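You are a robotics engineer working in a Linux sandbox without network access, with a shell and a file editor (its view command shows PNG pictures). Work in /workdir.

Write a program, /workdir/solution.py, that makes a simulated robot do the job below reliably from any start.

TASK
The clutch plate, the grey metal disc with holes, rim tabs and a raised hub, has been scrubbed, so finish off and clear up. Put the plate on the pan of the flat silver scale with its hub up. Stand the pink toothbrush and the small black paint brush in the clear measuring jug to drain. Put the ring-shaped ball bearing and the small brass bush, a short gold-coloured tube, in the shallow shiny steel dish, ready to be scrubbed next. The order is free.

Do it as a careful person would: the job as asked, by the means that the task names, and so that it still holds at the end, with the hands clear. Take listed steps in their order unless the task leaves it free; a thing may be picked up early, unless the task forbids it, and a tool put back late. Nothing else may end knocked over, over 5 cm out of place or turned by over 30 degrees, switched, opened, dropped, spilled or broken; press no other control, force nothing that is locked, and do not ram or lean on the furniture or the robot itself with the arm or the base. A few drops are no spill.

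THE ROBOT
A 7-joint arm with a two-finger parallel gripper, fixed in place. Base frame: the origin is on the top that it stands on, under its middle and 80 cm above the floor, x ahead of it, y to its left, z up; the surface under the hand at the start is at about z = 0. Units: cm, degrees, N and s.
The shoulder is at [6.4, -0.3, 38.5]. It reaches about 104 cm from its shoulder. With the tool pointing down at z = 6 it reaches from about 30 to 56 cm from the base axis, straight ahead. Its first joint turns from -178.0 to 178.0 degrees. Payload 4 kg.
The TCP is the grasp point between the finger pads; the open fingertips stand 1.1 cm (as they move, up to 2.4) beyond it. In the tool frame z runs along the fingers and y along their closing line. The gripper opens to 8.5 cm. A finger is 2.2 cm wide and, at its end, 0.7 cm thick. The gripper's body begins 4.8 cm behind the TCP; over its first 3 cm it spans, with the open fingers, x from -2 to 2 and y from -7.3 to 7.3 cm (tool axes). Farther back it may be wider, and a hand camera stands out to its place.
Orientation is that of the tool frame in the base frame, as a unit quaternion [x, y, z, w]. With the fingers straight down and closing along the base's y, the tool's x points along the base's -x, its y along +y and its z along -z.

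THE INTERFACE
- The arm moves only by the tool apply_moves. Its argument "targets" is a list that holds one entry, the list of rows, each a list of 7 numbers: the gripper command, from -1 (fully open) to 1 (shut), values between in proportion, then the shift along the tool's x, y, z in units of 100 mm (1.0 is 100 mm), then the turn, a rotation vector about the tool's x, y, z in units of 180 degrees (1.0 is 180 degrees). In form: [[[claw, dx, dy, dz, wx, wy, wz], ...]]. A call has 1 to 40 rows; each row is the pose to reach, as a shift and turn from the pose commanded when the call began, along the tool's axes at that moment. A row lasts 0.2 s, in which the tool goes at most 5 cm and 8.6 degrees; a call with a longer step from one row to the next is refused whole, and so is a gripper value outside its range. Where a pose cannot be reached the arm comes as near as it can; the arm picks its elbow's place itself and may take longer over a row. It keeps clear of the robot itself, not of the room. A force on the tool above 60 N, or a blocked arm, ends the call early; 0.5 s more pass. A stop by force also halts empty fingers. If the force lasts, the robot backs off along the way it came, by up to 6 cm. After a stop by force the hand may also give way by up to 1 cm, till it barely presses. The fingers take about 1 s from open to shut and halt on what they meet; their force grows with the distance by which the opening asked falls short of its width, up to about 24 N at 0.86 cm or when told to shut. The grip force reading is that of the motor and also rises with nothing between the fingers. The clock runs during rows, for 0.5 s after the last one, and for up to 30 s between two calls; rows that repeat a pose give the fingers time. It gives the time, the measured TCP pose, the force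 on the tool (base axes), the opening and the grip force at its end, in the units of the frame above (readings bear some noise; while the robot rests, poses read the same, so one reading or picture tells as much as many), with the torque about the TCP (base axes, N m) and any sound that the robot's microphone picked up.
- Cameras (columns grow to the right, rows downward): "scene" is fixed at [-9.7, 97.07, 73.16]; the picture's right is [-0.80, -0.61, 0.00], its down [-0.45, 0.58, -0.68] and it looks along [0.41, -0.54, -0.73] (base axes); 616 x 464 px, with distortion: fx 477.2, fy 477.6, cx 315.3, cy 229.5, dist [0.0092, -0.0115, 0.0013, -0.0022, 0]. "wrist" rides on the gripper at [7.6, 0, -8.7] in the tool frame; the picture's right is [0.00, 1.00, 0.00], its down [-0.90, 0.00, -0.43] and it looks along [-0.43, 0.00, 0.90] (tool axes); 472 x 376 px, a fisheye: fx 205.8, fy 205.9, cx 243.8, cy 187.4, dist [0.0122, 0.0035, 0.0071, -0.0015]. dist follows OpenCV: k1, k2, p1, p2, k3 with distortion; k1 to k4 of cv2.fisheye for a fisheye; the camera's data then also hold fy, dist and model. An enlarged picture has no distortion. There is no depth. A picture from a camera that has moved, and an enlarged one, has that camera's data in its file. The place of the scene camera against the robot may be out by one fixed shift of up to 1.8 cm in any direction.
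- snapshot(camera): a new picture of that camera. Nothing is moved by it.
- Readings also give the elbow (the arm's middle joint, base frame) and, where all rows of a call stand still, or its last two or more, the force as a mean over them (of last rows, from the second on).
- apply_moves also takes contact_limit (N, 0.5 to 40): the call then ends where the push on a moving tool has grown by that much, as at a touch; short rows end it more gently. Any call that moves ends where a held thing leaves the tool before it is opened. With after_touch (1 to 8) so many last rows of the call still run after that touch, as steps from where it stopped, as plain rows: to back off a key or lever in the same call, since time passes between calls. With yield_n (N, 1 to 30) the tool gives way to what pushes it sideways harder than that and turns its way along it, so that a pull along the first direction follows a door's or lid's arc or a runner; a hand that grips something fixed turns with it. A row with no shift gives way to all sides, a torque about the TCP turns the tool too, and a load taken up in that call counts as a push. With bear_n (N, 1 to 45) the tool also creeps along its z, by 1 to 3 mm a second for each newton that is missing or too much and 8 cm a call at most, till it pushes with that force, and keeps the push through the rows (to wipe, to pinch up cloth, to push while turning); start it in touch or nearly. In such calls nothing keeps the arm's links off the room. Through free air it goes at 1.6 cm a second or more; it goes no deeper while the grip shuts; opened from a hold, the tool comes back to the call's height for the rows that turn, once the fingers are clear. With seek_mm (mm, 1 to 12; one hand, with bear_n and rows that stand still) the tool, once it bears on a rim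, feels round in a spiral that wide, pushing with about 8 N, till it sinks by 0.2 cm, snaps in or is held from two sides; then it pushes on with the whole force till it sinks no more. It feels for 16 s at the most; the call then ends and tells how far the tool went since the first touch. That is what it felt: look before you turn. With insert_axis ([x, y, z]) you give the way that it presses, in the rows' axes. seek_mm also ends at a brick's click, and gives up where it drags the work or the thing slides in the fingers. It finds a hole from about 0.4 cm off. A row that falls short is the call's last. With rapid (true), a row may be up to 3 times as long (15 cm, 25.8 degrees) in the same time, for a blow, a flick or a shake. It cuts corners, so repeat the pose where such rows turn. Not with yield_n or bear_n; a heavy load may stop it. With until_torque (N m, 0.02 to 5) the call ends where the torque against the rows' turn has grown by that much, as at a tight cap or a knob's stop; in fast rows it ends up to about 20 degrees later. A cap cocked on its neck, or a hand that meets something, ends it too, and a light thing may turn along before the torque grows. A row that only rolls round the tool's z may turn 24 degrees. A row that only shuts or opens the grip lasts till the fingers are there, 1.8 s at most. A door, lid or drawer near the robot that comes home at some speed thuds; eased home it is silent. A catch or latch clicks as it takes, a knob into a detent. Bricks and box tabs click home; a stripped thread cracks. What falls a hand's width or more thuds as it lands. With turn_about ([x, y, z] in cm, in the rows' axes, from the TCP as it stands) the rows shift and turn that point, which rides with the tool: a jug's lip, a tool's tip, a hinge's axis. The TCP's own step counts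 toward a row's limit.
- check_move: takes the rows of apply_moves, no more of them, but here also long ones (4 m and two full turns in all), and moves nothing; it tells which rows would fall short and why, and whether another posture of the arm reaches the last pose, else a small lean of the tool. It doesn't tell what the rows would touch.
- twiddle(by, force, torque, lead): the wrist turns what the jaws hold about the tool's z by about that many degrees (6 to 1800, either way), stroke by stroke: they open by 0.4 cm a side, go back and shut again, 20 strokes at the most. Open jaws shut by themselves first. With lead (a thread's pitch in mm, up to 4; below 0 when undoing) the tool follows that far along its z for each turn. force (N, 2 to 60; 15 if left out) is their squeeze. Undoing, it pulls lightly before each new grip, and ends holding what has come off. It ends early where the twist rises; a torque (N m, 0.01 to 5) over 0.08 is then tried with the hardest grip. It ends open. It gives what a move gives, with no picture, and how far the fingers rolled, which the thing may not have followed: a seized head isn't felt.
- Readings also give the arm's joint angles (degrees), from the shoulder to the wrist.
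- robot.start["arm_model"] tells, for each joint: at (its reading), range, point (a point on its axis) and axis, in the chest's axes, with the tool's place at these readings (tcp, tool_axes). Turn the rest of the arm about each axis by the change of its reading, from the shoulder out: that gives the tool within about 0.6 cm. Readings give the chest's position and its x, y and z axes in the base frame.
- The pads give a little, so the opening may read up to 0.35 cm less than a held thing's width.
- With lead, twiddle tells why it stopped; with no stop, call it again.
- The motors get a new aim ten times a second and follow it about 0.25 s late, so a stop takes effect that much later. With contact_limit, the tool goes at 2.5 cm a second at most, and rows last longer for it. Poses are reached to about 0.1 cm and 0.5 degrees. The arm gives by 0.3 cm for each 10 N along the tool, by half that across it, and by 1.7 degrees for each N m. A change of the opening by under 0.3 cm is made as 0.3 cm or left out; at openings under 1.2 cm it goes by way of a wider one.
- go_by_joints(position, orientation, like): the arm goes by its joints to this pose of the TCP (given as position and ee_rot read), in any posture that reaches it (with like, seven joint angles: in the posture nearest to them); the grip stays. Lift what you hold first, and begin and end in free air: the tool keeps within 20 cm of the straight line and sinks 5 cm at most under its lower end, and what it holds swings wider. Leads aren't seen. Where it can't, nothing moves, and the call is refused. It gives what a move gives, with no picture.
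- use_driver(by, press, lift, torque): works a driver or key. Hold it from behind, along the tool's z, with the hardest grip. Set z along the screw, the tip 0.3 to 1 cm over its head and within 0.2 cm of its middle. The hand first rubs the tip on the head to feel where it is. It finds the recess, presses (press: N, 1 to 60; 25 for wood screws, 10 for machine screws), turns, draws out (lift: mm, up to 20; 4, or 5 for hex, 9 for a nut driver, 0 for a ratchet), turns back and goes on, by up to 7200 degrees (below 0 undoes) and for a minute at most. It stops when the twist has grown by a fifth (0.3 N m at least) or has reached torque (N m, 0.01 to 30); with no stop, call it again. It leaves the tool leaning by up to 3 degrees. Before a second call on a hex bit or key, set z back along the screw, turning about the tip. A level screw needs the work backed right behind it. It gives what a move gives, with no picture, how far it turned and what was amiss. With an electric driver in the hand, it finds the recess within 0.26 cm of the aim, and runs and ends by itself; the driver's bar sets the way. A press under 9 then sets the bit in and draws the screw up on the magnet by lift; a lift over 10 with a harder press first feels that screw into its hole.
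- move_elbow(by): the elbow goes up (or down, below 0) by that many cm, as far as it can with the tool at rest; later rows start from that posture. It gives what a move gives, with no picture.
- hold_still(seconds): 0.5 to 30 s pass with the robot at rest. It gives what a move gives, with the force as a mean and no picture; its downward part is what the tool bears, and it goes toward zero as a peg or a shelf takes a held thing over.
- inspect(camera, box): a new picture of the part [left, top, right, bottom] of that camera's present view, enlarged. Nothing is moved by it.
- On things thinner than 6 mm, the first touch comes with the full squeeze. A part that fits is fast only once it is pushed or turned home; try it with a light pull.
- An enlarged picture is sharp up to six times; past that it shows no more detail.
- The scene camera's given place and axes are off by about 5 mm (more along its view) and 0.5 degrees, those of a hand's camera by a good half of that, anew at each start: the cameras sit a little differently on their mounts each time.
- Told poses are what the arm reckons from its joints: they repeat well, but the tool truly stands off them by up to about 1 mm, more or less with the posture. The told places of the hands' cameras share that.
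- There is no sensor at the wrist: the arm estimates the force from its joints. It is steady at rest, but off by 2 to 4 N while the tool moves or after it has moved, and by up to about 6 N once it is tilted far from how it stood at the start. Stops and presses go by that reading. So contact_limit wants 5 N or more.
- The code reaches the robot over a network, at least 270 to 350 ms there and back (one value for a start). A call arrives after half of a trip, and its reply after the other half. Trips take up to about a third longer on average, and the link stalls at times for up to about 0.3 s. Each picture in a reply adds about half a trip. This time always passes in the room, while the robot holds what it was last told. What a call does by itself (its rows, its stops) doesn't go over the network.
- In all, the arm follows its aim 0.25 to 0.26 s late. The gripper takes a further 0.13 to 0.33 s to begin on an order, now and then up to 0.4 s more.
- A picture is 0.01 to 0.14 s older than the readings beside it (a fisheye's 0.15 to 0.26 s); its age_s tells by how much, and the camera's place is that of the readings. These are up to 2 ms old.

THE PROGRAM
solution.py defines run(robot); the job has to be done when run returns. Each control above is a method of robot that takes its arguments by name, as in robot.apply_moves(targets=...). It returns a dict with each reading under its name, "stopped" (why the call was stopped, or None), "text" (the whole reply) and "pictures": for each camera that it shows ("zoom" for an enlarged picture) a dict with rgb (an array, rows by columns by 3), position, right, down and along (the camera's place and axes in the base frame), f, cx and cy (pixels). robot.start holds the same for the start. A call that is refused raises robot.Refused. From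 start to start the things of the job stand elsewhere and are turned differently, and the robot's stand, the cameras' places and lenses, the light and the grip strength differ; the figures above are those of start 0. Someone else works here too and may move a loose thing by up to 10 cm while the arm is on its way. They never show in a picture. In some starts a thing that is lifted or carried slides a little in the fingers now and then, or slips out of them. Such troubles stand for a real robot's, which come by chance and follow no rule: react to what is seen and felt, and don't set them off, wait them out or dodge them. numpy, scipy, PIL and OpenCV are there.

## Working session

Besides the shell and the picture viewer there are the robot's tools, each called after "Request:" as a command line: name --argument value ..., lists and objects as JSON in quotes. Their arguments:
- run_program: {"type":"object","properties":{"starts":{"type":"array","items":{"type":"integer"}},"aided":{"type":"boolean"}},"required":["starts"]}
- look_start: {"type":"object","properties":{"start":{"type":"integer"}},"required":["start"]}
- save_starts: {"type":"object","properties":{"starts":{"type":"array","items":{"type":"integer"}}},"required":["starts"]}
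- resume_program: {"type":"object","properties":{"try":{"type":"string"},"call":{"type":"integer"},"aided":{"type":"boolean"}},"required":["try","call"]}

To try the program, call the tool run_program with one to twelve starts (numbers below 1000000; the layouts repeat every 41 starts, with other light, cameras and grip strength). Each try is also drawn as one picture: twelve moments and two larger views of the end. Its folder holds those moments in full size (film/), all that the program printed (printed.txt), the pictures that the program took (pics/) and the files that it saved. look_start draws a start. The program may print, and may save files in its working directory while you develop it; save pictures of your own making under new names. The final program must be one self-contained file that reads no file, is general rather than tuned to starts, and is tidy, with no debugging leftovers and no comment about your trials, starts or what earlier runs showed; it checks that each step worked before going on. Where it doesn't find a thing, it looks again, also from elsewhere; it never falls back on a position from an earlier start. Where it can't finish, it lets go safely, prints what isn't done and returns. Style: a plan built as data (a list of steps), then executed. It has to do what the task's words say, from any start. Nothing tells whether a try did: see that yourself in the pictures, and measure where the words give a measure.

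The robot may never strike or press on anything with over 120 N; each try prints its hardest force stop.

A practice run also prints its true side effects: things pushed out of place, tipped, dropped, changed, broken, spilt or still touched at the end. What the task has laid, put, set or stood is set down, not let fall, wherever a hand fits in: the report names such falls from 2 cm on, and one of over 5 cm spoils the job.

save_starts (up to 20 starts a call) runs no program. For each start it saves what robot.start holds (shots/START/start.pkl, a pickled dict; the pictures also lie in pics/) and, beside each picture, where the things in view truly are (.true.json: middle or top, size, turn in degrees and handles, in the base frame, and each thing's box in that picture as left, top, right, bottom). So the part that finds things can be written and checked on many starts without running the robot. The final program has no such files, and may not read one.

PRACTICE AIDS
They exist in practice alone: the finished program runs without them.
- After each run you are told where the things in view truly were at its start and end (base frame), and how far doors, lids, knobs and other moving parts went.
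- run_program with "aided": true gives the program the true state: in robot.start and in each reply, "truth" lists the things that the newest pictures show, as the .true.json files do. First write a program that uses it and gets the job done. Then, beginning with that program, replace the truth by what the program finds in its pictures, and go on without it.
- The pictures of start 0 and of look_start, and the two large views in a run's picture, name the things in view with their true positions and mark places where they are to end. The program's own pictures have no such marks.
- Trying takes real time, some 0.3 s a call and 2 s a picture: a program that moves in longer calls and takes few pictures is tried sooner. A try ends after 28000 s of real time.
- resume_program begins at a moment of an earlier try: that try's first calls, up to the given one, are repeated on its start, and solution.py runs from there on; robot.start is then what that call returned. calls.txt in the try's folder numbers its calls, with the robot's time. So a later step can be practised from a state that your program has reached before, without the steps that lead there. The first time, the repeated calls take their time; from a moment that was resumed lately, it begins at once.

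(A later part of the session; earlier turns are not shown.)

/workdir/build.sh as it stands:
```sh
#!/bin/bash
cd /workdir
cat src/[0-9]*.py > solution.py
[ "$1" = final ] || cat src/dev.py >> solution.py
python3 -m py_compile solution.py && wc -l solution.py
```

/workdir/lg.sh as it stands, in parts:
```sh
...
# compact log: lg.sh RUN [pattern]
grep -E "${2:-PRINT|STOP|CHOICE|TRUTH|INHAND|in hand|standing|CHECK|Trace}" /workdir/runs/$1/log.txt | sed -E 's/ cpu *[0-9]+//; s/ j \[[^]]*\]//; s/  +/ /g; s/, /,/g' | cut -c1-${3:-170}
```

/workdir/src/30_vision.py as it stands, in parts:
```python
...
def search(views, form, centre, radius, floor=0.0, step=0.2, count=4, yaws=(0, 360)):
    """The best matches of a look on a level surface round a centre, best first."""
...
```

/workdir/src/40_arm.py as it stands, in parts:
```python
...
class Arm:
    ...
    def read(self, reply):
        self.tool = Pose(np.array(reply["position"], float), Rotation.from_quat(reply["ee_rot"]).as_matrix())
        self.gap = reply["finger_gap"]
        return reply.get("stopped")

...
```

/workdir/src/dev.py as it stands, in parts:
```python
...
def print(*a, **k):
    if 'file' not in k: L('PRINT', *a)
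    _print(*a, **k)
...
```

Request:
run_program --starts '[82,86,92,94,95,97,99]' --aided true

```text
start 82: the program ran to its end; ended at 609 s after 349 calls; force stops 0; side effects: none; picture: runs/024_start82/film.png
truly, at the start (base frame, cm): clutch plate middle [41.8, 48.1, 1.7], turned 5.0 degrees; parts scale pan top [44.8, 65.0, 1.8], turned -90.0 degrees; toothbrush middle [44.1, 26.9, 0.7], turned 125.0 degrees; measuring jug middle [24.6, 17.2, 7.3], turned 98.0 degrees; oil brush middle [63.3, 50.1, 0.7], turned -108.0 degrees; ball bearing middle [21.6, 46.1, 0.8], turned 139.0 degrees; bolt dish middle [16.6, 68.3, 2.1], turned -81.0 degrees; brass bush middle [32.4, 50.4, 1.1], turned -110.0 degrees; 14 mm T wrench middle [82.7, 7.1, 21.1], turned -90.0 degrees; exhaust stub middle [75.0, 19.9, 7.5], turned -90.0 degrees
truly, at the end (base frame, cm): clutch plate middle [45.2, 64.9, 3.5], turned 5.0 degrees; parts scale pan top [44.8, 65.0, 1.8], turned -90.0 degrees; toothbrush middle [24.5, 16.4, 8.5], turned 160.0 degrees; measuring jug middle [24.6, 17.2, 7.3], turned 98.0 degrees; oil brush middle [22.3, 15.7, 8.6], turned 2.0 degrees; ball bearing middle [16.6, 69.4, 2.2], turned 154.0 degrees; bolt dish middle [16.6, 68.3, 2.1], turned -81.0 degrees; brass bush middle [16.2, 64.5, 2.5], turned -50.0 degrees
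truly, parts that move: parts scale tare button slides from 0 (shut) to 2 (open) mm: -0 at the start, -0 to -0 on the way, -0 at the end
Done: put the brass bush in the steel dish
Done: put the ball bearing in the steel dish
Done: put the clutch plate on the scale's pan, hub up
Done: stand the paint brush in the jug
Done: stand the toothbrush in the jug

start 86: the program ran to its end; ended at 635 s after 366 calls; force stops 0; side effects: none; picture: runs/024_start86/film.png
truly, at the start (base frame, cm): clutch plate middle [66.3, 6.6, 1.7], turned 81.0 degrees; parts scale pan top [81.2, 17.8, 1.8], turned -135.0 degrees; toothbrush middle [53.7, -8.6, 0.7], turned 80.0 degrees; measuring jug middle [32.2, -8.8, 7.3], turned -135.0 degrees; oil brush middle [66.7, -16.9, 0.7], turned 9.0 degrees; ball bearing middle [36.8, 6.3, 0.8], turned 70.0 degrees; bolt dish middle [60.5, 34.6, 2.1], turned -26.0 degrees; brass bush middle [52.7, 13.1, 1.1], turned 128.0 degrees
truly, at the end (base frame, cm): clutch plate middle [80.7, 18.1, 3.5], turned 96.0 degrees; parts scale pan top [81.2, 17.8, 1.8], turned -135.0 degrees; toothbrush middle [36.5, -4.9, 9.6], turned 53.0 degrees; measuring jug middle [32.2, -8.8, 7.3], turned -135.0 degrees; oil brush middle [31.1, -9.5, 8.8], turned 31.0 degrees; ball bearing middle [60.4, 36.2, 2.2], turned 116.0 degrees; bolt dish middle [60.5, 34.6, 2.1], turned -26.0 degrees; brass bush middle [57.2, 32.4, 2.5], turned 143.0 degrees
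truly, parts that move: parts scale tare button slides from 0 (shut) to 2 (open) mm: -0 at the start, -0 to -0 on the way, -0 at the end
Done: put the brass bush in the steel dish
Done: put the ball bearing in the steel dish
Done: put the clutch plate on the scale's pan, hub up
Done: stand the paint brush in the jug
Done: stand the toothbrush in the jug

start 92: the program ran to its end; ended at 621 s after 330 calls; force stops 0; side effects: none; picture: runs/024_start92/film.png
truly, at the start (base frame, cm): clutch plate middle [45.3, 37.7, 1.7], turned -179.0 degrees; parts scale pan top [44.8, 60.0, 1.8], turned -90.0 degrees; toothbrush middle [44.1, 21.9, 0.7], turned 125.0 degrees; measuring jug middle [29.0, 6.5, 7.3], turned -90.0 degrees; oil brush middle [63.0, 34.4, 0.7], turned -129.0 degrees; ball bearing middle [22.9, 49.0, 0.8], turned -99.0 degrees; bolt dish middle [19.9, 64.5, 2.1], turned 11.0 degrees; brass bush middle [18.3, 25.4, 1.1], turned 33.0 degrees; parts scale tare button middle [34.4, 54.5, 1.9], slid to -0.0 (shut 0.0, open 0.2)
truly, at the end (base frame, cm): clutch plate middle [44.8, 60.0, 3.5], turned -164.0 degrees; parts scale pan top [44.8, 60.0, 1.8], turned -90.0 degrees; toothbrush middle [28.6, 8.3, 8.5], turned 129.0 degrees; measuring jug middle [29.0, 6.5, 7.3], turned -90.0 degrees; oil brush middle [26.8, 8.1, 8.5], turned 1.0 degrees; ball bearing middle [19.8, 65.6, 2.2], turned -83.0 degrees; bolt dish middle [19.9, 64.5, 2.1], turned 11.0 degrees; brass bush middle [19.0, 60.8, 2.5], turned 57.0 degrees
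truly, parts that move: parts scale tare button slides from 0 (shut) to 2 (open) mm: -0 at the start, -0 to -0 on the way, -0 at the end
Done: put the brass bush in the steel dish
Done: put the ball bearing in the steel dish
Done: put the clutch plate on the scale's pan, hub up
Done: stand the paint brush in the jug
Done: stand the toothbrush in the jug

start 94: the program ran to its end; ended at 598 s after 326 calls; force stops 0; side effects: none; picture: runs/024_start94/film.png
truly, at the start (base frame, cm): clutch plate middle [67.0, 5.7, 1.7], turned -132.0 degrees; parts scale pan top [81.2, 17.8, 1.8], turned -135.0 degrees; toothbrush middle [53.7, -8.6, 0.7], turned 80.0 degrees; measuring jug middle [32.2, -8.8, 7.3], turned -135.0 degrees; oil brush middle [73.8, -6.1, 0.7], turned 46.0 degrees; ball bearing middle [47.7, 23.2, 0.8], turned -63.0 degrees; bolt dish middle [64.8, 40.3, 2.1], turned 68.0 degrees; brass bush middle [56.1, 25.6, 1.1], turned 165.0 degrees
truly, at the end (base frame, cm): clutch plate middle [80.9, 17.9, 3.5], turned -117.0 degrees; parts scale pan top [81.2, 17.8, 1.8], turned -135.0 degrees; toothbrush middle [36.1, -5.3, 9.4], turned 53.0 degrees; measuring jug middle [32.2, -8.8, 7.3], turned -135.0 degrees; oil brush middle [31.0, -9.6, 8.8], turned 33.0 degrees; ball bearing middle [65.8, 41.1, 2.2], turned -63.0 degrees; bolt dish middle [64.8, 40.3, 2.1], turned 68.0 degrees; brass bush middle [61.6, 38.2, 2.5], turned 165.0 degrees
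truly, parts that move: parts scale tare button slides from 0 (shut) to 2 (open) mm: -0 at the start, -0 to -0 on the way, -0 at the end
Done: put the brass bush in the steel dish
Done: put the ball bearing in the steel dish
Done: put the clutch plate on the scale's pan, hub up
Done: stand the paint brush in the jug
Done: stand the toothbrush in the jug

start 95: the program ran to its end; ended at 560 s after 319 calls; force stops 0; side effects: none; picture: runs/024_start95/film.png
truly, at the start (base frame, cm): clutch plate middle [62.8, 11.2, 1.7], turned -122.0 degrees; parts scale pan top [81.2, 17.8, 1.8], turned -135.0 degrees; toothbrush middle [53.7, -8.6, 0.7], turned 80.0 degrees; measuring jug middle [33.8, -4.0, 7.3], turned -52.0 degrees; oil brush middle [73.5, -9.9, 0.7], turned 56.0 degrees; ball bearing middle [46.9, 1.4, 0.8], turned 54.0 degrees; bolt dish middle [64.8, 39.2, 2.1], turned 153.0 degrees; brass bush middle [42.1, 18.3, 1.1], turned -92.0 degrees
truly, at the end (base frame, cm): clutch plate middle [81.3, 17.9, 3.5], turned -122.0 degrees; parts scale pan top [81.2, 17.8, 1.8], turned -135.0 degrees; toothbrush middle [32.6, -1.8, 8.3], turned 132.0 degrees; measuring jug middle [33.8, -4.0, 7.3], turned -52.0 degrees; oil brush middle [30.9, -4.8, 8.7], turned 30.0 degrees; ball bearing middle [66.4, 40.1, 2.2], turned 99.0 degrees; bolt dish middle [64.8, 39.2, 2.1], turned 153.0 degrees; brass bush middle [61.8, 37.2, 2.5], turned -90.0 degrees
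truly, parts that move: parts scale tare button slides from 0 (shut) to 2 (open) mm: -0 at the start, -0 to -0 on the way, -0 at the end
Done: put the brass bush in the steel dish
Done: put the ball bearing in the steel dish
Done: put the clutch plate on the scale's pan, hub up
Done: stand the paint brush in the jug
Done: stand the toothbrush in the jug

start 97: the program ran to its end; ended at 581 s after 338 calls; force stops 0; side effects: none; picture: runs/024_start97/film.png
truly, at the start (base frame, cm): clutch plate middle [44.3, 46.7, 1.7], turned 167.0 degrees; parts scale pan top [44.8, 65.0, 1.8], turned -90.0 degrees; toothbrush middle [44.1, 26.9, 0.7], turned 125.0 degrees; measuring jug middle [29.0, 11.5, 7.3], turned -90.0 degrees; oil brush middle [62.0, 33.8, 0.7], turned -13.0 degrees; ball bearing middle [19.8, 50.8, 0.8], turned 150.0 degrees; bolt dish middle [19.1, 69.9, 2.1], turned -27.0 degrees; brass bush middle [16.5, 43.1, 1.1], turned -97.0 degrees
truly, at the end (base frame, cm): clutch plate middle [45.2, 64.7, 3.5], turned -177.0 degrees; parts scale pan top [44.8, 65.0, 1.8], turned -90.0 degrees; toothbrush middle [28.7, 13.8, 8.5], turned 167.0 degrees; measuring jug middle [29.0, 11.5, 7.3], turned -90.0 degrees; oil brush middle [26.7, 12.9, 8.6], turned 4.0 degrees; ball bearing middle [19.3, 71.0, 2.2], turned 165.0 degrees; bolt dish middle [19.1, 69.9, 2.1], turned -27.0 degrees; brass bush middle [18.6, 66.2, 2.5], turned -97.0 degrees
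truly, parts that move: parts scale tare button slides from 0 (shut) to 2 (open) mm: -0 at the start, -0 to -0 on the way, -0 at the end
Done: put the brass bush in the steel dish
Done: put the ball bearing in the steel dish
Done: put the clutch plate on the scale's pan, hub up
Done: stand the paint brush in the jug
Done: stand the toothbrush in the jug

start 99: the program ran to its end; ended at 636 s after 361 calls; force stops 0; side effects: none; picture: runs/024_start99/film.png
truly, at the start (base frame, cm): clutch plate middle [65.6, 4.4, 1.7], turned -175.0 degrees; parts scale pan top [81.2, 17.8, 1.8], turned -135.0 degrees; toothbrush middle [53.7, -8.6, 0.7], turned 80.0 degrees; measuring jug middle [35.1, -2.4, 7.3], turned -156.0 degrees; oil brush middle [74.9, -15.1, 0.7], turned -106.0 degrees; ball bearing middle [45.4, 19.2, 0.8], turned -156.0 degrees; bolt dish middle [67.6, 42.3, 2.1], turned 22.0 degrees; brass bush middle [59.0, 22.7, 1.1], turned 99.0 degrees
truly, at the end (base frame, cm): clutch plate middle [81.2, 17.9, 3.5], turned -162.0 degrees; parts scale pan top [81.2, 17.8, 1.8], turned -135.0 degrees; toothbrush middle [36.0, -1.1, 8.5], turned 143.0 degrees; measuring jug middle [35.1, -2.4, 7.3], turned -156.0 degrees; oil brush middle [33.8, -1.7, 8.7], turned 1.0 degrees; ball bearing middle [69.3, 43.2, 2.2], turned -127.0 degrees; bolt dish middle [67.6, 42.3, 2.1], turned 22.0 degrees; brass bush middle [64.7, 40.4, 2.5], turned 91.0 degrees
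truly, parts that move: parts scale tare button slides from 0 (shut) to 2 (open) mm: -0 at the start, -0 to -0 on the way, -0 at the end
Setback: the arm stopped short (stopped in row 6: the held thing left the tool; the commanded pose is now the measured one).
Done: put the brass bush in the steel dish
Done: put the ball bearing in the steel dish
Done: put the clutch plate on the scale's pan, hub up
Done: stand the paint brush in the jug
Done: stand the toothbrush in the jug
```

View /workdir/runs/024_start86/film.png

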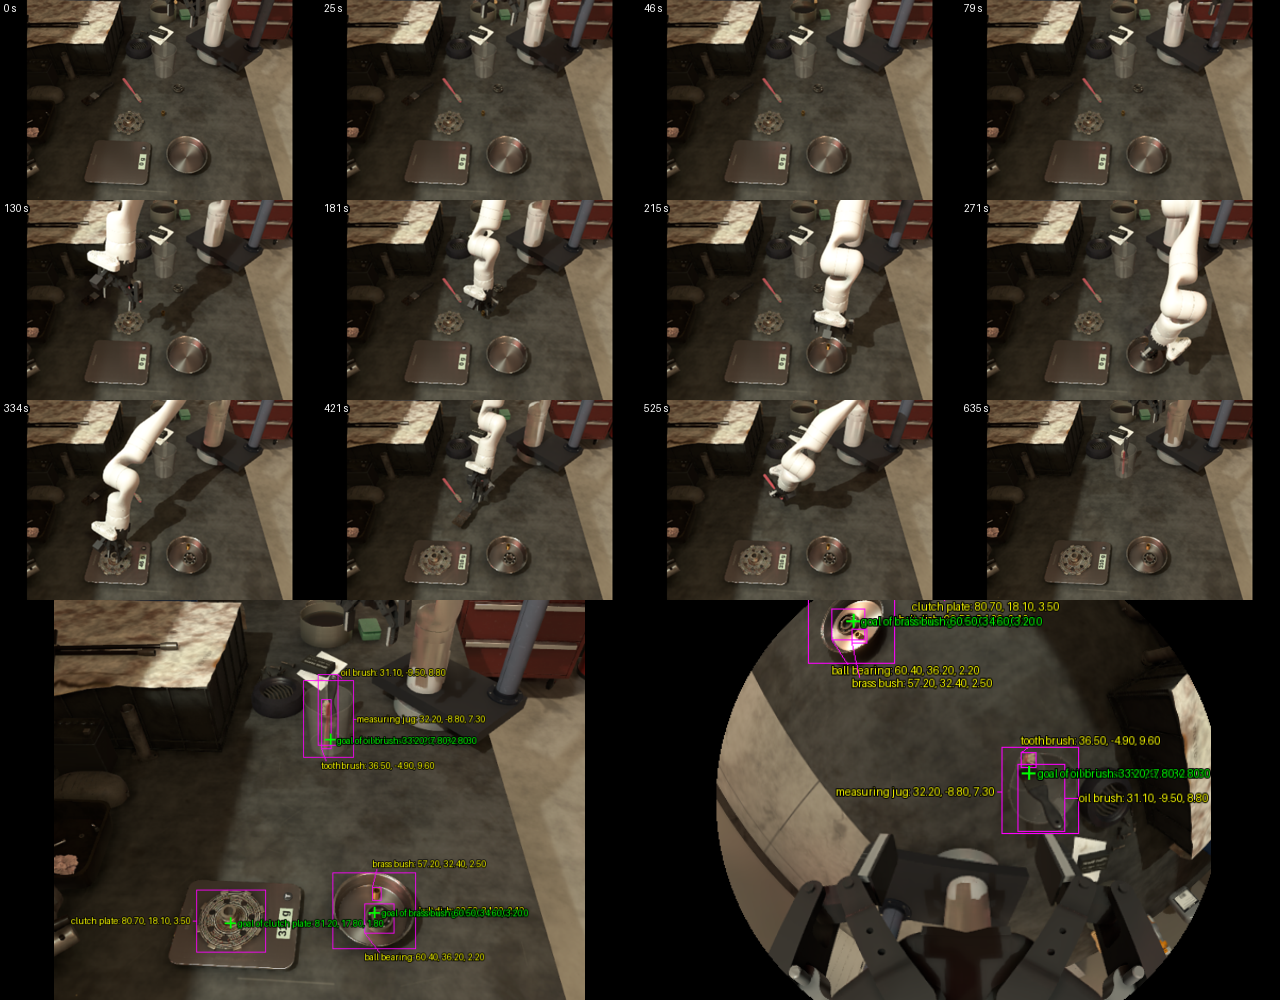

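```bash
cd /workdir && cat src/20_shapes.py src/25_solids.py src/50_planner.py
```

```text
# ------------------------------------------------------------------------------ the things' looks
# A look is a table of probes in the thing's own frame (origin under its middle, x along it):
# point (3), direction of the edge there (3), and weights for edge, pink and gold.

def edge(corners, z, weight=1.0):
    """Probes along a level polyline."""
    corners = np.asarray(corners, float)
    run = np.r_[0, np.cumsum(length(np.diff(corners, axis=0)))]
    marks = np.linspace(0, run[-1], max(int(run[-1] / 0.45), 12) + 1)
    ends = np.column_stack([np.interp(marks, run, c) for c in corners.T] + [np.full(len(marks), z)])
    along = np.diff(ends, axis=0)
    weights = np.tile([weight / len(along), 0, 0], (len(along), 1))
    return np.hstack([ends[:-1] + along / 2, along / length(along)[:, None], weights])


def circle(radius, x=0.0, y=0.0, arc=(0, 360)):
    return radius * heading(np.linspace(*arc, 49))[:, :2] + [x, y]


def oblong(x0, x1, half, corner=0.0):
    turns = [(x1 - corner, half - corner), (x0 + corner, half - corner),
             (x0 + corner, corner - half), (x1 - corner, corner - half)]
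    points = np.vstack([circle(corner, x, y, (90 * i, 90 * i + 90)) for i, (x, y) in enumerate(turns)])
    return np.vstack([points, points[:1]])


def mirrored(side):
    side = np.array(side, float)
    return np.vstack([side[::-1] * [1, -1], side])


def tint(corners, z, pink=0.0, gold=0.0):
    """Probes along a level polyline that ask for a colour (or, with weights below 0, for its absence)."""
    probes = edge(corners, z)
    probes[:, 6:] = probes[:, 6:7] * [0, pink, gold]
    return probes


# Each brush has the end that it will stand on at -x. The jug has its handle at +x.
TOOTHBRUSH_SIDE = [(-9.5, 0), (-9.3, 0.5), (-8.7, 0.7), (-3, 0.66), (0, 0.57), (2.5, 0.33), (3.7, 0.33), (4.6, 0.65)]
PAINT_BRUSH_SIDE = [(8.8, 0), (8.7, 0.4), (8.3, 0.8), (7.3, 1.1), (6.5, 1.15), (5, 1.0), (3, 0.75), (2.2, 0.75),
                    (1.2, 1.05), (0, 1.55), (-1.35, 1.9)]
SPOUT_SIDE = [(-7.2, 0), (-7, 0.8), (-6, 2.3), (-5, 3.7), (-3.8, 4.52)]
BRUSH_MIDDLE = 0.65
JUG_RIM, JUG_FLOOR = 14.5, 0.4
DISH_RIM, DISH_FLOOR = 4.2, 1.4
PAN = np.array([1.8, 0.0, 1.8])

# symmetry: the turn after which the look repeats (0 for a round thing); sure: the score that proves it.
Look = namedtuple("Look", "probes symmetry sure")
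LOOKS = {
    "plate": Look(np.vstack([edge(circle(0.82), 3.4, 0.25), edge(circle(1.36), 3.4, 0.15), edge(circle(5.75), 0.6, 0.15)]
                            + [edge(circle(r), 0.6, 0.15) for r in (2.8, 4.5, 5.2)]), 0, 0.45),
    "scale": Look(np.vstack([edge(oblong(-11, 11, 8.45, 2), 1.8, 0.7), edge(oblong(-9.9, -7.5, 3), 1.8, 0.2),
                             edge(circle(0.88, -8.65, -5.5), 1.8, 0.1)]), 360, 0.45),
    "dish": Look(np.vstack([edge(circle(7.45), DISH_RIM, 0.55), edge(circle(6.3), DISH_FLOOR, 0.45),
                            edge(circle(4.7), DISH_FLOOR, -0.3)]), 0, 0.45),
    "jug": Look(np.vstack([edge(circle(5.9, arc=(-130, 130)), JUG_RIM, 0.4), edge(mirrored(SPOUT_SIDE), JUG_RIM, 0.2),
                           edge(circle(4.85), JUG_FLOOR, 0.3), edge(circle(3.9), JUG_FLOOR, -0.25)]
                          + [edge([(6.2, y), (9.8, y)], 12.5, 0.05) for y in (-1.05, 1.05)]), 360, 0.35),
    "bearing": Look(np.vstack([edge(circle(r), 1.5, 0.25) for r in (2.56, 2.22, 1.47, 1.12)]
                              + [edge(circle(3.6), 1.5, -0.4)]), 0, 0.55),
    "bush": Look(np.vstack([edge(circle(0.77), 2.2, 0.25), edge(circle(0.52), 2.2, 0.25),
                            tint(circle(0.65), 2.2, gold=0.5), tint(circle(2.2), 2.2, gold=-0.5)]), 0, 0.5),
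    "lying bush": Look(np.vstack([edge(oblong(-1.1, 1.1, 0.8), 0.9, 0.5), tint(oblong(-0.8, 0.8, 0.35), 1.4, gold=0.5),
                                  tint(oblong(-2.2, 2.2, 1.9), 0.9, gold=-0.5)]), 180, 0.5),
    "toothbrush": Look(np.vstack([edge(mirrored(TOOTHBRUSH_SIDE), 0.6, 0.5), tint([(-9, 0), (4.4, 0)], 0.6, pink=0.35),
                                  tint([(-9.3, 0), (-8.5, 0)], 0.6, pink=0.15), tint([(-9.9, 0), (-11, 0)], 0.6, pink=-0.2),
                                  tint(oblong(-10.5, 4.5, 1.6), 0.6, pink=-0.5)]), 360, 0.7),
    "paint brush": Look(np.vstack([edge(mirrored(PAINT_BRUSH_SIDE), 0.7, 0.45), edge(circle(0.32, 7.9), 1.1, 0.1)]
                                  + [edge([(x, -1.8), (x, 1.8)], 1.1, 0.1) for x in (-1.35, -4.35)]
                                  + [edge([(-1.4, y), (-8.6, 1.03 * y)], 0.7, 0.08) for y in (-2, 2)]
                                  + [edge([(-5, y), (-8.4, y)], 1.1, 0.03) for y in (-1.2, 0, 1.2)]), 360, 0.4),
}
FORMS = {"bush": ("bush", "lying bush")}
BRUSHES = ("toothbrush", "paint brush")


# ------------------------------------------------------------------- solids, as clouds of points

def block(x0, x1, y0, y1, z0, z1, spacing=0.7):
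    """Points on the faces of a box."""
    low, high = np.array([x0, y0, z0]), np.array([x1, y1, z1])
    points = grid(*[np.linspace(a, b, int((b - a) / spacing) + 2) for a, b in zip(low, high)])
    return points[((points == low) | (points == high)).any(1)]


def cone(r0, z0, r1, z1, spacing=0.5):
    """Points on the surface that a line sweeps round the z axis."""
    rings = np.linspace([r0, z0], [r1, z1], int(np.hypot(r1 - r0, z1 - z0) / spacing) + 2)
    return np.vstack([r * heading(np.linspace(0, 360, int(2 * np.pi * r / spacing) + 4)) + z * UP for r, z in rings])


SOLIDS = {
    "plate": [cone(6.15, 0, 1.7, 1, 0.8), cone(1.7, 1, 1.37, 3.4)],
    "scale": [block(-11, 11, -8.5, 8.5, 0, PAN[2])],
    "dish": [cone(6.3, DISH_FLOOR, 7.4, DISH_RIM)],
    "jug": [cone(4.8, JUG_FLOOR, 5.8, JUG_RIM), block(6, 10.2, -1.1, 1.1, 3, 13), block(-7.2, -6, -1.5, 1.5, 12, JUG_RIM)],
    "bearing": [np.vstack([cone(0, 0, 2.6, 0), cone(2.6, 0, 2.6, 1.5)])],
    "bush": [cone(0.8, 0, 0.8, 2.2)],
    "lying bush": [block(-1.1, 1.1, -0.8, 0.8, 0, 1.6)],
    "toothbrush": [block(-9.5, 4.7, -0.7, 0.7, 0, 1), block(4.7, 9.5, -0.8, 0.8, 0, 1.5)],
    "paint brush": [block(-8.8, -1.3, -2.05, 2.05, 0, 1.3), block(-1.3, 0.6, -1.5, 1.5, 0, 1.3), block(0.6, 8.8, -1.1, 1.1, 0, 1.3)],
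}
STAND = block(-10, 11.7, -21.3, 21.3, 0, 10.3, 1.2)
FULL_GAP = 8.5
PAD_HALF_WIDTH = 1.12


def solid(form):
    return np.vstack(SOLIDS[form])


def fingertip(gap):
    """How far the fingertips stand beyond the TCP: the fingers swing on links."""
    return np.sqrt(5.7 ** 2 - (gap / 2 - 0.51) ** 2) - 3.2


def gripper(gap):
    """The convex parts of the fingers and the palm, in the tool frame."""
    tip, inner = fingertip(gap), gap / 2
    finger = [block(-PAD_HALF_WIDTH, PAD_HALF_WIDTH, inner, inner + 0.75, tip - 1.5, tip),
              block(-PAD_HALF_WIDTH, PAD_HALF_WIDTH, inner, inner + 1.35, tip - 3.8, tip - 1.5),
              block(-1.9, 1.9, inner - 0.2, inner + 1.4, -4.6, tip - 3.8, 1.0),
              block(-1.4, 1.4, inner + 1.4, inner + 3.2, -4.6, tip - 4.5, 1.0)]
    reach = 6.1 + 0.15 * gap
    return finger + [part * [1, -1, 1] for part in finger] + [block(-1.95, 1.95, -reach, reach, -9.5, -4.6, 1.3)]


WRIST_AND_CAMERA = np.vstack([cone(4.3, -9.7, 4.3, -25, 2), cone(6.5, -25, 6.5, -37, 2.5), block(-5.3, -3.3, -2, 2, -12.1, -8.3, 1.5),
                              block(3.7, 9.9, -1.4, 1.4, -12.7, -8.4, 1.5), block(3.7, 7.7, -4.7, 4.7, -17, -13.4, 1.8)])


@functools.lru_cache
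def hand(gap):
    return np.vstack(gripper(gap) + [WRIST_AND_CAMERA])


# ------------------------------------------------------------------------------------- planning

# point: where the tool's middle line passes through the thing; lowest: the height of the pads' lowest corner;
# facing: the turn of the camera's side (None where any turn will do); tilts: the favourite first;
# skews: turns from the facing that the closing fingers put right.
Hold = namedtuple("Hold", "point width lowest facing tilts skews")
ANY_TURN = range(0, 360, 15)
FLAT_TILTS = (0, 10, 18, 26, 33, 40, -12, -24, -36)
SKEWS = (0, 15, -15, 30, -30)

# The holds by which a thing can be put where it belongs.
HOLDS = {
    "plate": [Hold((0, 0, 2.4), 3.1, 0.9, None, FLAT_TILTS, ANY_TURN)],
    "bearing": [Hold((0, 0, 1.4), 5.2, 0.05, None, FLAT_TILTS, ANY_TURN)],
    "bush": [Hold((0, 0, 1.4), 1.6, 0.05, None, FLAT_TILTS, ANY_TURN)],
    "lying bush": [Hold((0, 0, 1.0), width, 0.05, facing, FLAT_TILTS, SKEWS[:count])
                   for width, facing, count in ((1.6, 0, 5), (1.6, 180, 5), (2.2, 90, 3), (2.2, 270, 3))],
    "toothbrush": [Hold((7.0, 0, 1.0), 1.5, 0.05, 180, (30, 20, 40), (0,))],
    "paint brush": [Hold((6.4, 0, 1.0), 2.3, 0.05, 180, (30, 20, 40), (0,))],
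}
# Further holds, good only for moving a thing to a handier place.
SPARE_HOLDS = {
    "toothbrush": [Hold((x, 0, 0.8), 1.4, 0.05, facing, FLAT_TILTS, SKEWS) for x in (7, 3, -1, -6) for facing in (0, 180)],
    "paint brush": [Hold((x, 0, 1.0), width, 0.05, facing, FLAT_TILTS, SKEWS)
                    for x, width in ((6.4, 2.3), (3.0, 1.9), (-2.8, 4.0)) for facing in (0, 180)],
}
OPENING_TO_PICK, OPENING_TO_LEAVE = 2.4, 1.3
LOOKING_HEIGHT, LIFT = 10.0, 4.5
ROOM_FOR_HAND, ROOM_FOR_LOAD, ROOM_ON_THE_WAY, AMPLE_ROOM = 0.7, 0.2, 1.4, 2.5

# at_pick and in_hand: the tool's pose in the thing's frame, before and after the fingers close.
Grasp = namedtuple("Grasp", "cost width opening at_pick in_hand")
# A pose for the thing, and how far above it the thing is brought before it is lowered.
Goal = namedtuple("Goal", "cost pose approach")


def tool_in_thing(hold, tilt, skew=0):
    axes = pointing((hold.facing or 0) + skew, tilt)
    tip_height = hold.lowest + PAD_HALF_WIDTH * abs(axes[2, 0])
    return Pose(hold.point + axes[:, 2] * ((tip_height - hold.point[2]) / axes[2, 2] - fingertip(hold.width - 0.3)), axes)


def backed_off(tool, rise):
    """The tool, drawn back along its fingers until it is so much higher."""
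    return tool.shifted(tool.axes[:, 2] * rise / tool.axes[2, 2])


class Room:
    """The free space round the obstacles that rise above a floor."""

    def __init__(self, points, floor=0.0):
        self.tree = cKDTree(points[points[:, 2] > floor + 0.1])

    def left(self, points, poses):
        """The least distance, up to AMPLE_ROOM, that a cloud of points keeps from the obstacles at the poses."""
        placed = np.vstack([pose.place(points) for pose in poses])
        return min(self.tree.query(placed, distance_upper_bound=AMPLE_ROOM)[0].min(), AMPLE_ROOM)

    def cramp(self, points, poses, least=ROOM_FOR_HAND):
        """A cost that grows as the room shrinks."""
        room = self.left(points, poses)
        return (AMPLE_ROOM - room) ** 2 / np.sqrt(room) if room >= least else np.inf


def cheapest(options, extra_cost):
    """Of (cost, option) pairs, the cheapest once a slow extra cost is added, as (cost, option)."""
    best = np.inf, None
    for cost, option in sorted(options, key=lambda pair: pair[0]):
        if cost >= best[0]:
            break
        best = min(best, (cost + extra_cost(option), option), key=lambda pair: pair[0])
    return best


def grasps(match, holds, room):
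    """For each hold and tilt, the best grasp that is free and in reach; the best of all first."""
    def cramp(grasp):
        tool = match.pose.then(grasp.at_pick)
        return room.cramp(hand(grasp.opening), [backed_off(tool, rise) for rise in (0, 1, 2, 3, 4, 5, 7, LOOKING_HEIGHT)])

    found = []
    for hold, tilt in ((hold, tilt) for hold in holds for tilt in hold.tilts):
        options = []
        for skew in hold.skews:
            askew = 0 if hold.facing is None else np.radians(abs(skew))
            opening = (hold.width + OPENING_TO_PICK + 2 * PAD_HALF_WIDTH * np.sin(askew)) / np.cos(askew)
            tool = match.pose.then(tool_in_thing(hold, tilt, skew))
            cost = max(strain(tool), strain(backed_off(tool, LOOKING_HEIGHT))) + ((tilt - hold.tilts[0]) / 25) ** 2 + 5 * askew ** 2
            if opening <= FULL_GAP:
                options.append((cost, Grasp(0, hold.width, opening, tool_in_thing(hold, tilt, skew), tool_in_thing(hold, tilt))))
        cost, grasp = cheapest(options, cramp)
        if grasp:
            found.append(grasp._replace(cost=cost))
    return sorted(found, key=lambda grasp: grasp.cost)


def free_goals(form, goals, room):
    """The goals to which a thing can be lowered, each the dearer the less room it has."""
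    points = solid(form)
    costs = [room.cramp(points, [goal.pose.raised(height) for height in np.arange(0, goal.approach, 1.5)], ROOM_FOR_LOAD)
             for goal in goals]
    return [goal._replace(cost=goal.cost + cost) for goal, cost in zip(goals, costs) if cost < np.inf]


def release(grasp, goals, room, start):
    """The best of the goals for a thing held so, by a hand that comes from a start pose, as (cost, goal)."""
    spin = to_polar(start)[5]
    fingers = hand(grasp.width + OPENING_TO_LEAVE)
    options = []
    for goal in goals:
        tool = goal.pose.then(grasp.in_hand)
        cost = max(strain(tool), strain(tool.raised(goal.approach)))
        if cost < np.inf:
            options.append((goal.cost + cost + ((to_polar(tool)[5] - spin) / 100) ** 2, goal))
    return cheapest(options, lambda goal: room.cramp(fingers, [goal.pose.raised(up).then(grasp.in_hand) for up in range(6)]))


def routes(first, last, points, room, laden):
    """Ways between two tool poses on which a cloud of points keeps clear of things and bench, the lowest first.

    A laden hand rather goes round an obstacle than high over it.
    """
    def clearance(pose):
        return min(room.left(points, [pose]), pose.place(points)[:, 2].min())

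    def is_clear(pose):
        needed = min(ROOM_ON_THE_WAY, *(least - 0.4 + 0.1 * length(pose.at - end.at) for end, least in ends))
        return clearance(pose) >= needed

    ends = [(end, clearance(end)) for end in (first, last)]
    choices = itertools.product((0, 1.5, 3, 4.5, 7, 10, 14, 18, 22, 26, 30, 35), (0, 1, -1) if laden else (0,))
    for rise, bend in sorted(choices, key=lambda choice: choice[0] + 4 * abs(choice[1])):
        height = min(first.at[2], last.at[2]) + rise
        up, over = (within_reach(end.raised(max(0, height - end.at[2]))) for end in (first, last))
        way = line(first, up, 3.4) + arc(up, over, bend) + line(over, last, 3.4)
        if all(is_clear(pose) for a, b in zip([first, *way], way) for pose in line(a, b, 1.3)):
            yield way


def any_way_round(cost, at, approach):
    return [Goal(cost, level(at, yaw), approach) for yaw in ANY_TURN]


def on_the_pan(scale, form):
    return any_way_round(0, scale.place(PAN), 2.0)


def at_the_side_of(dish, form):
    outward = bearing_of(dish.at - SHOULDER)
    return [goal for turn in range(0, 360, 45) for goal in any_way_round(
        2 * abs(heading(turn)[1]), dish.at + 3.6 * heading(outward + turn) + DISH_FLOOR * UP, DISH_RIM - DISH_FLOOR + 1.5)]


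def amid(dish, form):
    places = [(0, 0), *itertools.product((0.6, 1.2, 1.9), range(0, 360, 30))]
    return [goal for radius, turn in places for goal in any_way_round(
        radius / 5, dish.at + radius * heading(turn) + DISH_FLOOR * UP, DISH_RIM - DISH_FLOOR + 1.5)]


def leaning_in(jug, form):
    """A brush with its foot on the jug's floor, best leaning well and with its top just short of the rim."""
    feet = [radius * heading(turn) for radius, step in ((0.8, 90), (1.6, 30), (2.4, 20), (3.1, 20)) for turn in range(0, 360, step)]
    end = np.array([solid(form)[:, 0].min(), 0, BRUSH_MIDDLE])
    goals = []
    for yaw, lean in itertools.product(range(0, 360, 30), (5, 13, 21)):
        axes = about(UP, yaw) @ about(SIDE, lean - 90)
        origin = jug.at + (JUG_FLOOR + 0.25 + BRUSH_MIDDLE * axes[2, 2]) * UP - axes @ end
        for foot in feet:
            top = length(foot + (JUG_RIM - JUG_FLOOR) * np.tan(np.radians(lean)) * heading(yaw))
            if top < 4.2:
                goals.append(Goal((21 - lean) / 30 + (4.2 - top) / 5, Pose(origin + foot, axes), JUG_RIM + 4.5))
    return goals


def handy_on_the_bench(places, form):
    """A thing lying at one of some places, with a brush's foot away from the robot."""
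    goals = []
    for at, yaw in itertools.product(places, ANY_TURN):
        out = (at - SHOULDER) * [1, 1, 0]
        turned = 1 + heading(yaw) @ out / length(out) if form in BRUSHES else 0
        if turned < 0.6:
            goals.append(Goal(2 * turned + ((length(out) - 54) / 8) ** 2, level(at, yaw), 2.5))
    return goals
```

```bash
cd /workdir && cat src/30_vision.py src/35_stereo.py
```

```text
# --------------------------------------------------------------------------------------- vision

FINEST = 0.045  # cm to a pixel: the looks are not exact enough for finer detail
BATCH = 500  # poses scored at once


def packed(image):
    """An image of values from -1 to 1, as bytes."""
    return np.round(128 + 127 * np.clip(image.astype(np.float32), -1, 1)).astype(np.uint8)


def lookup(image, pixels):
    """Values of a packed image at an array (rows, columns, 2) of pixel places; 0 outside it."""
    values = cv2.remap(image, pixels.astype(np.float32), None, cv2.INTER_LINEAR, borderValue=(128,) * 4)
    return (values - np.float32(128)) / 127


def camera_of(picture):
    return Pose(np.array(picture["position"], float), np.column_stack([picture[k] for k in ("right", "down", "along")]))


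class View:
    """An enlarged picture, redrawn as it falls on the bench top, so that level circles stay circles.

    Its cues are the edge direction (cosine and sine of twice the angle), pink and gold; its grain is the
    fine texture. Blockers are convex clouds of points that hide what is behind them. With a frame, all is
    reckoned in that frame.
    """

    def __init__(self, picture, blockers, frame=level([0, 0, 0])):
        camera = frame.inverse().then(camera_of(picture))
        self.eye = camera.at
        rows, columns = picture["rgb"].shape[:2]
        lens = np.array([[picture["f"], 0, picture["cx"]], [0, picture["f"], picture["cy"]], [0, 0, 1]]) @ camera.axes.T
        to_ray = np.linalg.inv(lens).T
        rays = np.c_[np.vstack([grid([0, columns], [0, rows]), [columns / 2, rows / 2]]), np.ones(5)] @ to_ray
        depth = self.eye[2] / np.maximum(-rays[:, 2], 1e-3)
        pixel = min(depth[4], 3 * self.eye[2]) / picture["f"]
        self.step = float(max(pixel, FINEST))
        span = rays[:, :2] * depth[:, None]
        middle = span[4] * pixel * picture["f"] / depth[4]
        span = self.eye[:2] + np.clip(span, middle - 450 * self.step, middle + 450 * self.step)
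        self.corner = span.min(0)
        size = tuple(np.ceil(np.ptp(span, axis=0) / self.step).astype(int) + 1)
        to_picture = lens @ np.column_stack([[self.step, 0, 0], [0, self.step, 0], np.r_[self.corner, 0] - self.eye])

        def flatten(image, border):
            flags = cv2.INTER_LINEAR | cv2.WARP_INVERSE_MAP
            return cv2.warpPerspective(image.astype(np.float32), to_picture, size, flags=flags, borderMode=border)

        rays = np.c_[grid(range(rows), range(columns))[:, ::-1], np.ones(rows * columns)] @ to_ray
        free = (rays[:, 2] < -0.2 * length(rays)).reshape(rows, columns).astype(np.uint8)
        for points in blockers:
            spots = (frame.inverse().place(points) - self.eye) @ lens.T
            spots = spots[spots[:, 2] > 1]
            if len(spots):
                cv2.fillConvexPoly(free, cv2.convexHull((spots[:, :2] / spots[:, 2:]).astype(np.int32)), 0)
        seen = cv2.erode(flatten(free, cv2.BORDER_CONSTANT), np.ones((7, 7))) > 0.99
        rgb = cv2.GaussianBlur(picture["rgb"].astype(np.float32), (0, 0), 0.5 * (self.step / pixel - 1) + 0.1)
        light = cv2.GaussianBlur(np.log(flatten(rgb, cv2.BORDER_REPLICATE) + 12), (0, 0), 0.8)
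        cues = np.dstack([*self.edges(light, seen), *self.colours(light, seen)]) if seen.any() else np.zeros(4)
        self.seen, self.cues = packed(seen), packed(cues * seen[..., None])
        self.grain = packed(self.texture(light.mean(2)) * seen)

    def texture(self, grey):
        grain = cv2.GaussianBlur(grey, (0, 0), 0.1 / self.step) - cv2.GaussianBlur(grey, (0, 0), 0.8 / self.step)
        return 0.4 * grain / (np.sqrt(cv2.GaussianBlur(grain * grain, (0, 0), 1.0 / self.step)) + 0.004)

    @staticmethod
    def edges(light, seen):
        dx, dy = cv2.Sobel(light, -1, 1, 0), cv2.Sobel(light, -1, 0, 1)
        cosine, sine, power = (cv2.GaussianBlur(part.sum(2), (0, 0), 0.8)
                               for part in (dy * dy - dx * dx, -2 * dx * dy, dx * dx + dy * dy))
        power += 5 * np.median(power[seen]) + 1e-6
        return cosine / power, sine / power

    @staticmethod
    def colours(light, seen):
        red, yellow = light[..., 0] - light[..., 1], light[..., 1] - light[..., 2]
        red, yellow = red - np.median(red[seen]), yellow - np.median(yellow[seen])
        pink = (red - np.maximum(yellow, 0) - 0.15) / 0.2
        gold = np.minimum((yellow - 0.12) / 0.2, red / 0.1)
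        return np.clip(pink, 0, 1), np.clip(gold, 0, 1)

    def pixels(self, points):
        spread = self.eye[2] / np.maximum(self.eye[2] - points[..., 2:], 1e-3)
        return (self.eye[:2] + (points[..., :2] - self.eye[:2]) * spread - self.corner) / self.step

    def match(self, probes, origins, axes):
        """For many poses of a look: the summed answer of its probes, and the share of them in view.

        Both count for less where the look is seen edge-on, since any line would fit it then.
        """
        points = origins[:, None] + probes[:, :3] @ axes.transpose(0, 2, 1)
        pixels = self.pixels(points)
        dx, dy = np.moveaxis(self.pixels(points + 0.1 * probes[:, 3:6] @ axes.transpose(0, 2, 1)) - pixels, -1, 0)
        cues = lookup(self.cues, pixels)
        aligned = (cues[..., 0] * (dx * dx - dy * dy) + cues[..., 1] * 2 * dx * dy) / (dx * dx + dy * dy + 1e-9)
        answer = aligned @ probes[:, 6] + cues[..., 2] @ probes[:, 7] + cues[..., 3] @ probes[:, 8]
        share = lookup(self.seen, pixels) @ np.maximum(probes[:, 6:].sum(1), 0)
        facing = np.abs((axes[:, :, 2] * (origins - self.eye)).sum(1)) / length(origins - self.eye)
        return np.array([answer, share]) * np.clip((facing - 0.15) / 0.25, 0, 1)


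def score(views, probes, origins, axes):
    """How well poses of a look fit the views: about 0 for nothing there, up to 1, and less if partly hidden."""
    answer, share = np.hstack([sum(view.match(probes, origins[i:i + BATCH], axes[i:i + BATCH]) for view in views)
                               for i in range(0, len(origins), BATCH)])
    return answer / np.maximum(share, np.sqrt(share + 0.01))


def refine(views, probes, poses_of, guess, steps):
    """Climb to the best pose near a guess. poses_of turns rows of parameters into origins and axes."""
    best, steps = np.array(guess, float), np.array(steps, float)
    offsets = grid(*[[0, -1, 1] if step else [0] for step in steps])
    shrunk = 0
    for _ in range(30):
        tries = best + offsets * steps / 2 ** shrunk
        scores = score(views, probes, *poses_of(tries))
        best = tries[scores.argmax()]
        shrunk += scores.argmax() == 0
        if shrunk > 3:
            break
    return float(scores.max()), best


def lying(rows):
    """Poses of a thing on a level surface, from rows of x, y, z and yaw."""
    return rows[:, :3], about(UP, rows[:, 3])


def overlay(views, places, image_of):
    """The mean of some image of the views at a grid of places, and where any view shows it."""
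    total, count = 0, 0
    for view in views:
        pixels = view.pixels(places)
        total = total + np.atleast_3d(lookup(image_of(view), pixels))
        count = count + lookup(view.seen, pixels)
    return total / np.maximum(count, 1)[..., None], count > 0.99


def rough_scores(views, look, centre, radius, floor, step, yaws):
    """The best score and yaw of a look at each place of a square grid, with the views laid over one another."""
    pad = int(length(look.probes[:, :2]).max() / step) + 2
    marks = np.arange(-int(radius / step) - pad, int(radius / step) + pad + 1) * step
    places = np.dstack(np.meshgrid(marks + centre[0], marks + centre[1]))
    layers = {z: overlay(views, np.dstack([places, np.full(places.shape[:2], z + floor)]),
                         lambda view: cv2.GaussianBlur(view.cues, (0, 0), 0.5 * step / view.step))[0]
              for z in np.unique(look.probes[:, 2])}
    best = np.full((len(marks) - 2 * pad,) * 2, -1.0)
    best_yaw = np.zeros_like(best)
    for yaw in np.arange(*yaws, min(120 / pad, 15)) if look.symmetry else [0]:
        total = 0
        for z, layer in layers.items():
            probes = look.probes[look.probes[:, 2] == z]
            x, y = np.round((probes[:, :3] @ about(UP, yaw).T)[:, :2] / step).astype(int).T + pad
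            twice = heading(2 * (bearing_of(probes[:, 3:6]) + yaw))[:, :2]
            stamp = np.zeros((2 * pad + 1, 2 * pad + 1, 4), np.float32)
            np.add.at(stamp, (y, x), np.hstack([twice * probes[:, 6:7], probes[:, 7:]]))
            total = total + cv2.matchTemplate(layer, stamp, cv2.TM_CCORR)
        best_yaw[total > best] = yaw
        best = np.maximum(best, total)
    return places[pad:-pad, pad:-pad], best, best_yaw


Match = namedtuple("Match", "form pose score")


def search(views, form, centre, radius, floor=0.0, step=0.2, count=4, yaws=(0, 360)):
    """The best matches of a look on a level surface round a centre, best first."""
    look = LOOKS[form]
    places, rough, best_yaws = rough_scores(views, look, centre, radius, floor, step, yaws)
    peaks = np.argwhere(rough == ndimage.maximum_filter(rough, int(3 / step)))
    flips = (0, 180) if look.symmetry == 360 and np.ptp(yaws) > 180 else (0,)
    steps = [step, step, 0, 2 if look.symmetry else 0]
    matches = []
    for row, column in peaks[np.argsort(-rough[tuple(peaks.T)])[:count]]:
        guess = np.r_[places[row, column], floor, best_yaws[row, column]]
        showing = [view for view in views if view.match(look.probes, *lying(guess[None]))[1][0] > 0.02]
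        for flip in flips if showing else ():
            value, best = refine(showing, look.probes, lying, guess + [0, 0, 0, flip], steps)
            matches.append(Match(form, level(best[:3], best[3]), value))
    return sorted(matches, key=lambda match: -match.score)


def stereo(first, second, step=0.15, tallest=27.0):
    """Points of the surfaces that two sets of views show, taken from two places at the same height."""
    eye = first[0].eye
    baseline = (second[0].eye - eye) * [1, 1, 0]
    base = length(baseline)
    across, along = np.meshgrid(np.arange(-65, 65, step), np.arange(-60, 60, step))
    places = level(eye * [1, 1, 0], bearing_of(baseline)).place(np.dstack([across, along, 0 * along]))
    (left, in_left), (right, in_right) = (overlay(views, places, lambda view: view.grain) for views in (first, second))
    most = int(base * tallest / (eye[2] - tallest) / step) // 16 * 16 + 32
    matcher = cv2.StereoSGBM_create(minDisparity=-16, numDisparities=most, blockSize=9, P1=600, P2=6000, disp12MaxDiff=1,
                                    uniquenessRatio=12, speckleWindowSize=200, speckleRange=1, preFilterCap=31)
    shift = matcher.compute(packed(left), packed(right)).astype(np.float32) / 16
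    back = np.dstack(np.meshgrid(np.arange(left.shape[1]), np.arange(left.shape[0]))) - shift[..., None] * [1, 0]
    a, b = left[..., 0], lookup(packed(right), back)
    agree = cv2.blur(a * b, (15, 15)) / np.sqrt(cv2.blur(a * a, (15, 15)) * cv2.blur(b * b, (15, 15)) + 1e-8)
    both = in_left & (lookup(packed(in_right), back) > 0.5)
    good = (shift > -16) & (agree > 0.6) & (cv2.erode(both.astype(np.uint8), np.ones((9, 9))) > 0)
    share = shift[good] * step / (base + shift[good] * step)
    return places[good] + (eye - places[good]) * share[:, None]
```

```bash
cd /workdir && for r in runs/01[89]_* runs/02[0-4]_*; do [ -f $r/log.txt ] && grep -H "TRUTH moved" $r/log.txt | grep -E "dish|jug|scale" | sed -E 's/runs\///; s/\/log.txt//; s/ cpu *[0-9]+//' | cut -c1-200; done; echo; for r in runs/01[89]_* runs/02[0-4]_*; do [ -f $r/log.txt ] && grep -H "PRINT Setback" $r/log.txt | sed -E 's/runs\///; s/\/log.txt//; s/ cpu *[0-9]+//' | cut -c1-150; done
```

```text
021_start72:[279   510s]    TRUTH moved measuring jug [29.0, 16.5, 7.3] -> [26.1, 17.0, 8.5] yaw -90.0 -87.0 tilt 21
021_start72:[285   520s]    TRUTH moved measuring jug [26.1, 17.0, 8.5] -> [29.6, 17.2, 7.3] yaw -86.0 -81.0 tilt 0
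022_start81:[ 90   182s]    TRUTH moved bolt dish [19.8, 44.9, 2.1] -> [23.2, 51.7, 2.1] yaw -161.0 -159.0 tilt 0

020_start61:[164   285s] PRINT Setback: the arm stopped short (stopped in row 6: the held thing left the tool; the commanded pose is now the measured 
020_start63:[139   273s] PRINT Setback: the arm stopped short (stopped in row 6: the held thing left the tool; the commanded pose is now the measured 
020_start63:[281   495s] PRINT Setback: the arm stopped short (stopped in row 5: the held thing left the tool; the commanded pose is now the measured 
020_start66:[141   260s] PRINT Setback: the arm stopped short (stopped in row 9: the held thing left the tool; the commanded pose is now the measured 
021_start68:[164   283s] PRINT Setback: the arm stopped short (stopped in row 7: the held thing left the tool; the commanded pose is now the measured 
021_start68:[194   321s] PRINT Setback: the fingers met something above the plate.
021_start68:[213   349s] PRINT Setback: the fingers met something above the plate.
021_start72:[210   368s] PRINT Setback: the arm stopped short (stopped in row 15: the held thing left the tool; the commanded pose is now the measured
021_start73:[210   349s] PRINT Setback: the fingers missed the paint brush.
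021_start74:[233   431s] PRINT Setback: the arm stopped short (stopped in row 6: the held thing left the tool; the commanded pose is now the measured 
021_start74:[256   480s] PRINT Setback: the arm stopped short (stopped in row 5: the held thing left the tool; the commanded pose is now the measured 
021_start74:[282   543s] PRINT Setback: the arm stopped short (stopped in row 7: the held thing left the tool; the commanded pose is now the measured 
022_start77:[  3     4s] PRINT Setback: the arm stopped short (stopped in row 4: the arm was blocked (arm near the robot's body); the commanded pose i
022_start77:[ 10    15s] PRINT Setback: the arm stopped short (stopped in row 8: the arm was blocked (arm near the robot's body); the commanded pose i
022_start77:[146   259s] PRINT Setback: the fingers missed the bearing.
022_start77:[163   293s] PRINT Setback: the arm stopped short (stopped in row 5: the held thing left the tool; the commanded pose is now the measured 
022_start77:[249   432s] PRINT Setback: the arm stopped short (stopped in row 5: the held thing left the tool; the commanded pose is now the measured 
022_start78:[141   249s] PRINT Setback: the arm stopped short (stopped in row 7: the held thing left the tool; the commanded pose is now the measured 
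022_start79:[175   294s] PRINT Setback: the arm stopped short (stopped in row 6: the held thing left the tool; the commanded pose is now the measured 
024_start99:[129   236s] PRINT Setback: the arm stopped short (stopped in row 6: the held thing left the tool; the commanded pose is now the measured 
```

```bash
cd /workdir && python3 - <<'E'
import re,glob,ast
import numpy as np
# moves of things that ended flat on the bench with the same z, while not in the hand
for f in sorted(glob.glob('runs/01[89]_*/log.txt')+glob.glob('runs/02[0-4]_*/log.txt')):
    lines=open(f).read().split('\n')
    for i,l in enumerate(lines):
        m=re.search(r'\[ *(\d+) +(\d+)s.*TRUTH moved (.*?) (\[.*?\]) -> (\[.*?\]) yaw (\S+) (\S+)',l)
        if m:
            a,b=np.array(ast.literal_eval(m[4])),np.array(ast.literal_eval(m[5]))
            if abs(a[2]-b[2])<0.15 and np.linalg.norm(a-b)>2:
                prev=[x for x in lines[:i] if ' move ' in x][-1]
                print(f[5:-8],m[1],m[2]+'s',m[3],np.round(np.linalg.norm(a-b),1),a[:2],b[:2],'| hand',re.search(r'move \S+ (\[.*?\])',prev)[1])
E
```

```text
018_start16 203 378s oil brush 8.9 [61.5 -9.5] [ 65.1 -17.6] | hand [50.5,-9.5,12.8]
018_start50 123 240s ball bearing 6.9 [35.4  6.6] [39.1 12.4] | hand [35.4,6.4,12.2]
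020_start61 85 167s brass bush 7.1 [20.4 37.5] [13.4 38.6] | hand [20.6,37.6,12.6]
020_start62 123 238s ball bearing 8.3 [45.3 12.7] [48.  20.6] | hand [41.6,13.6,12.3]
020_start66 123 231s ball bearing 8.8 [21.4 54.3] [25.7 62. ] | hand [20.8,51.0,12.5]
021_start74 146 282s clutch plate 6.8 [39.8 41.9] [46.  39.1] | hand [38.4,40.2,13.6]
021_start74 147 284s clutch plate 2.6 [46.  39.1] [48.4 38. ] | hand [39.1,41.0,7.9]
022_start77 135 243s ball bearing 6.9 [23.2 37.1] [27.7 31.9] | hand [22.8,37.2,12.1]
022_start81 90 182s bolt dish 7.6 [19.8 44.9] [23.2 51.7] | hand [28.4,32.6,12.5]
024_start86 130 232s ball bearing 5.7 [36.8  6.3] [41.1  2.5] | hand [36.8,6.7,12.1]
024_start92 91 184s brass bush 9.9 [18.3 25.4] [ 8.7 27.8] | hand [18.5,25.3,12.6]
024_start97 247 434s toothbrush 9.6 [44.1 26.9] [39.6 18.4] | hand [36.4,38.4,12.7]
024_start99 170 303s clutch plate 9.3 [65.6  4.4] [64.4 -4.8] | hand [62.3,4.6,13.6]
```

```bash
cd /workdir && ./build.sh final && cp -r src src_bak3 && grep -n -i -E "truth|pickle|open\(|start [0-9]|debug|trial" solution.py; python3 -m pyflakes solution.py 2>&1 | head; awk '{ if (length($0) > 130) print FILENAME": "FNR": "length($0) }' solution.py | wc -l
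```

```text
1296 solution.py
python3.13: No module named pyflakes
7
```

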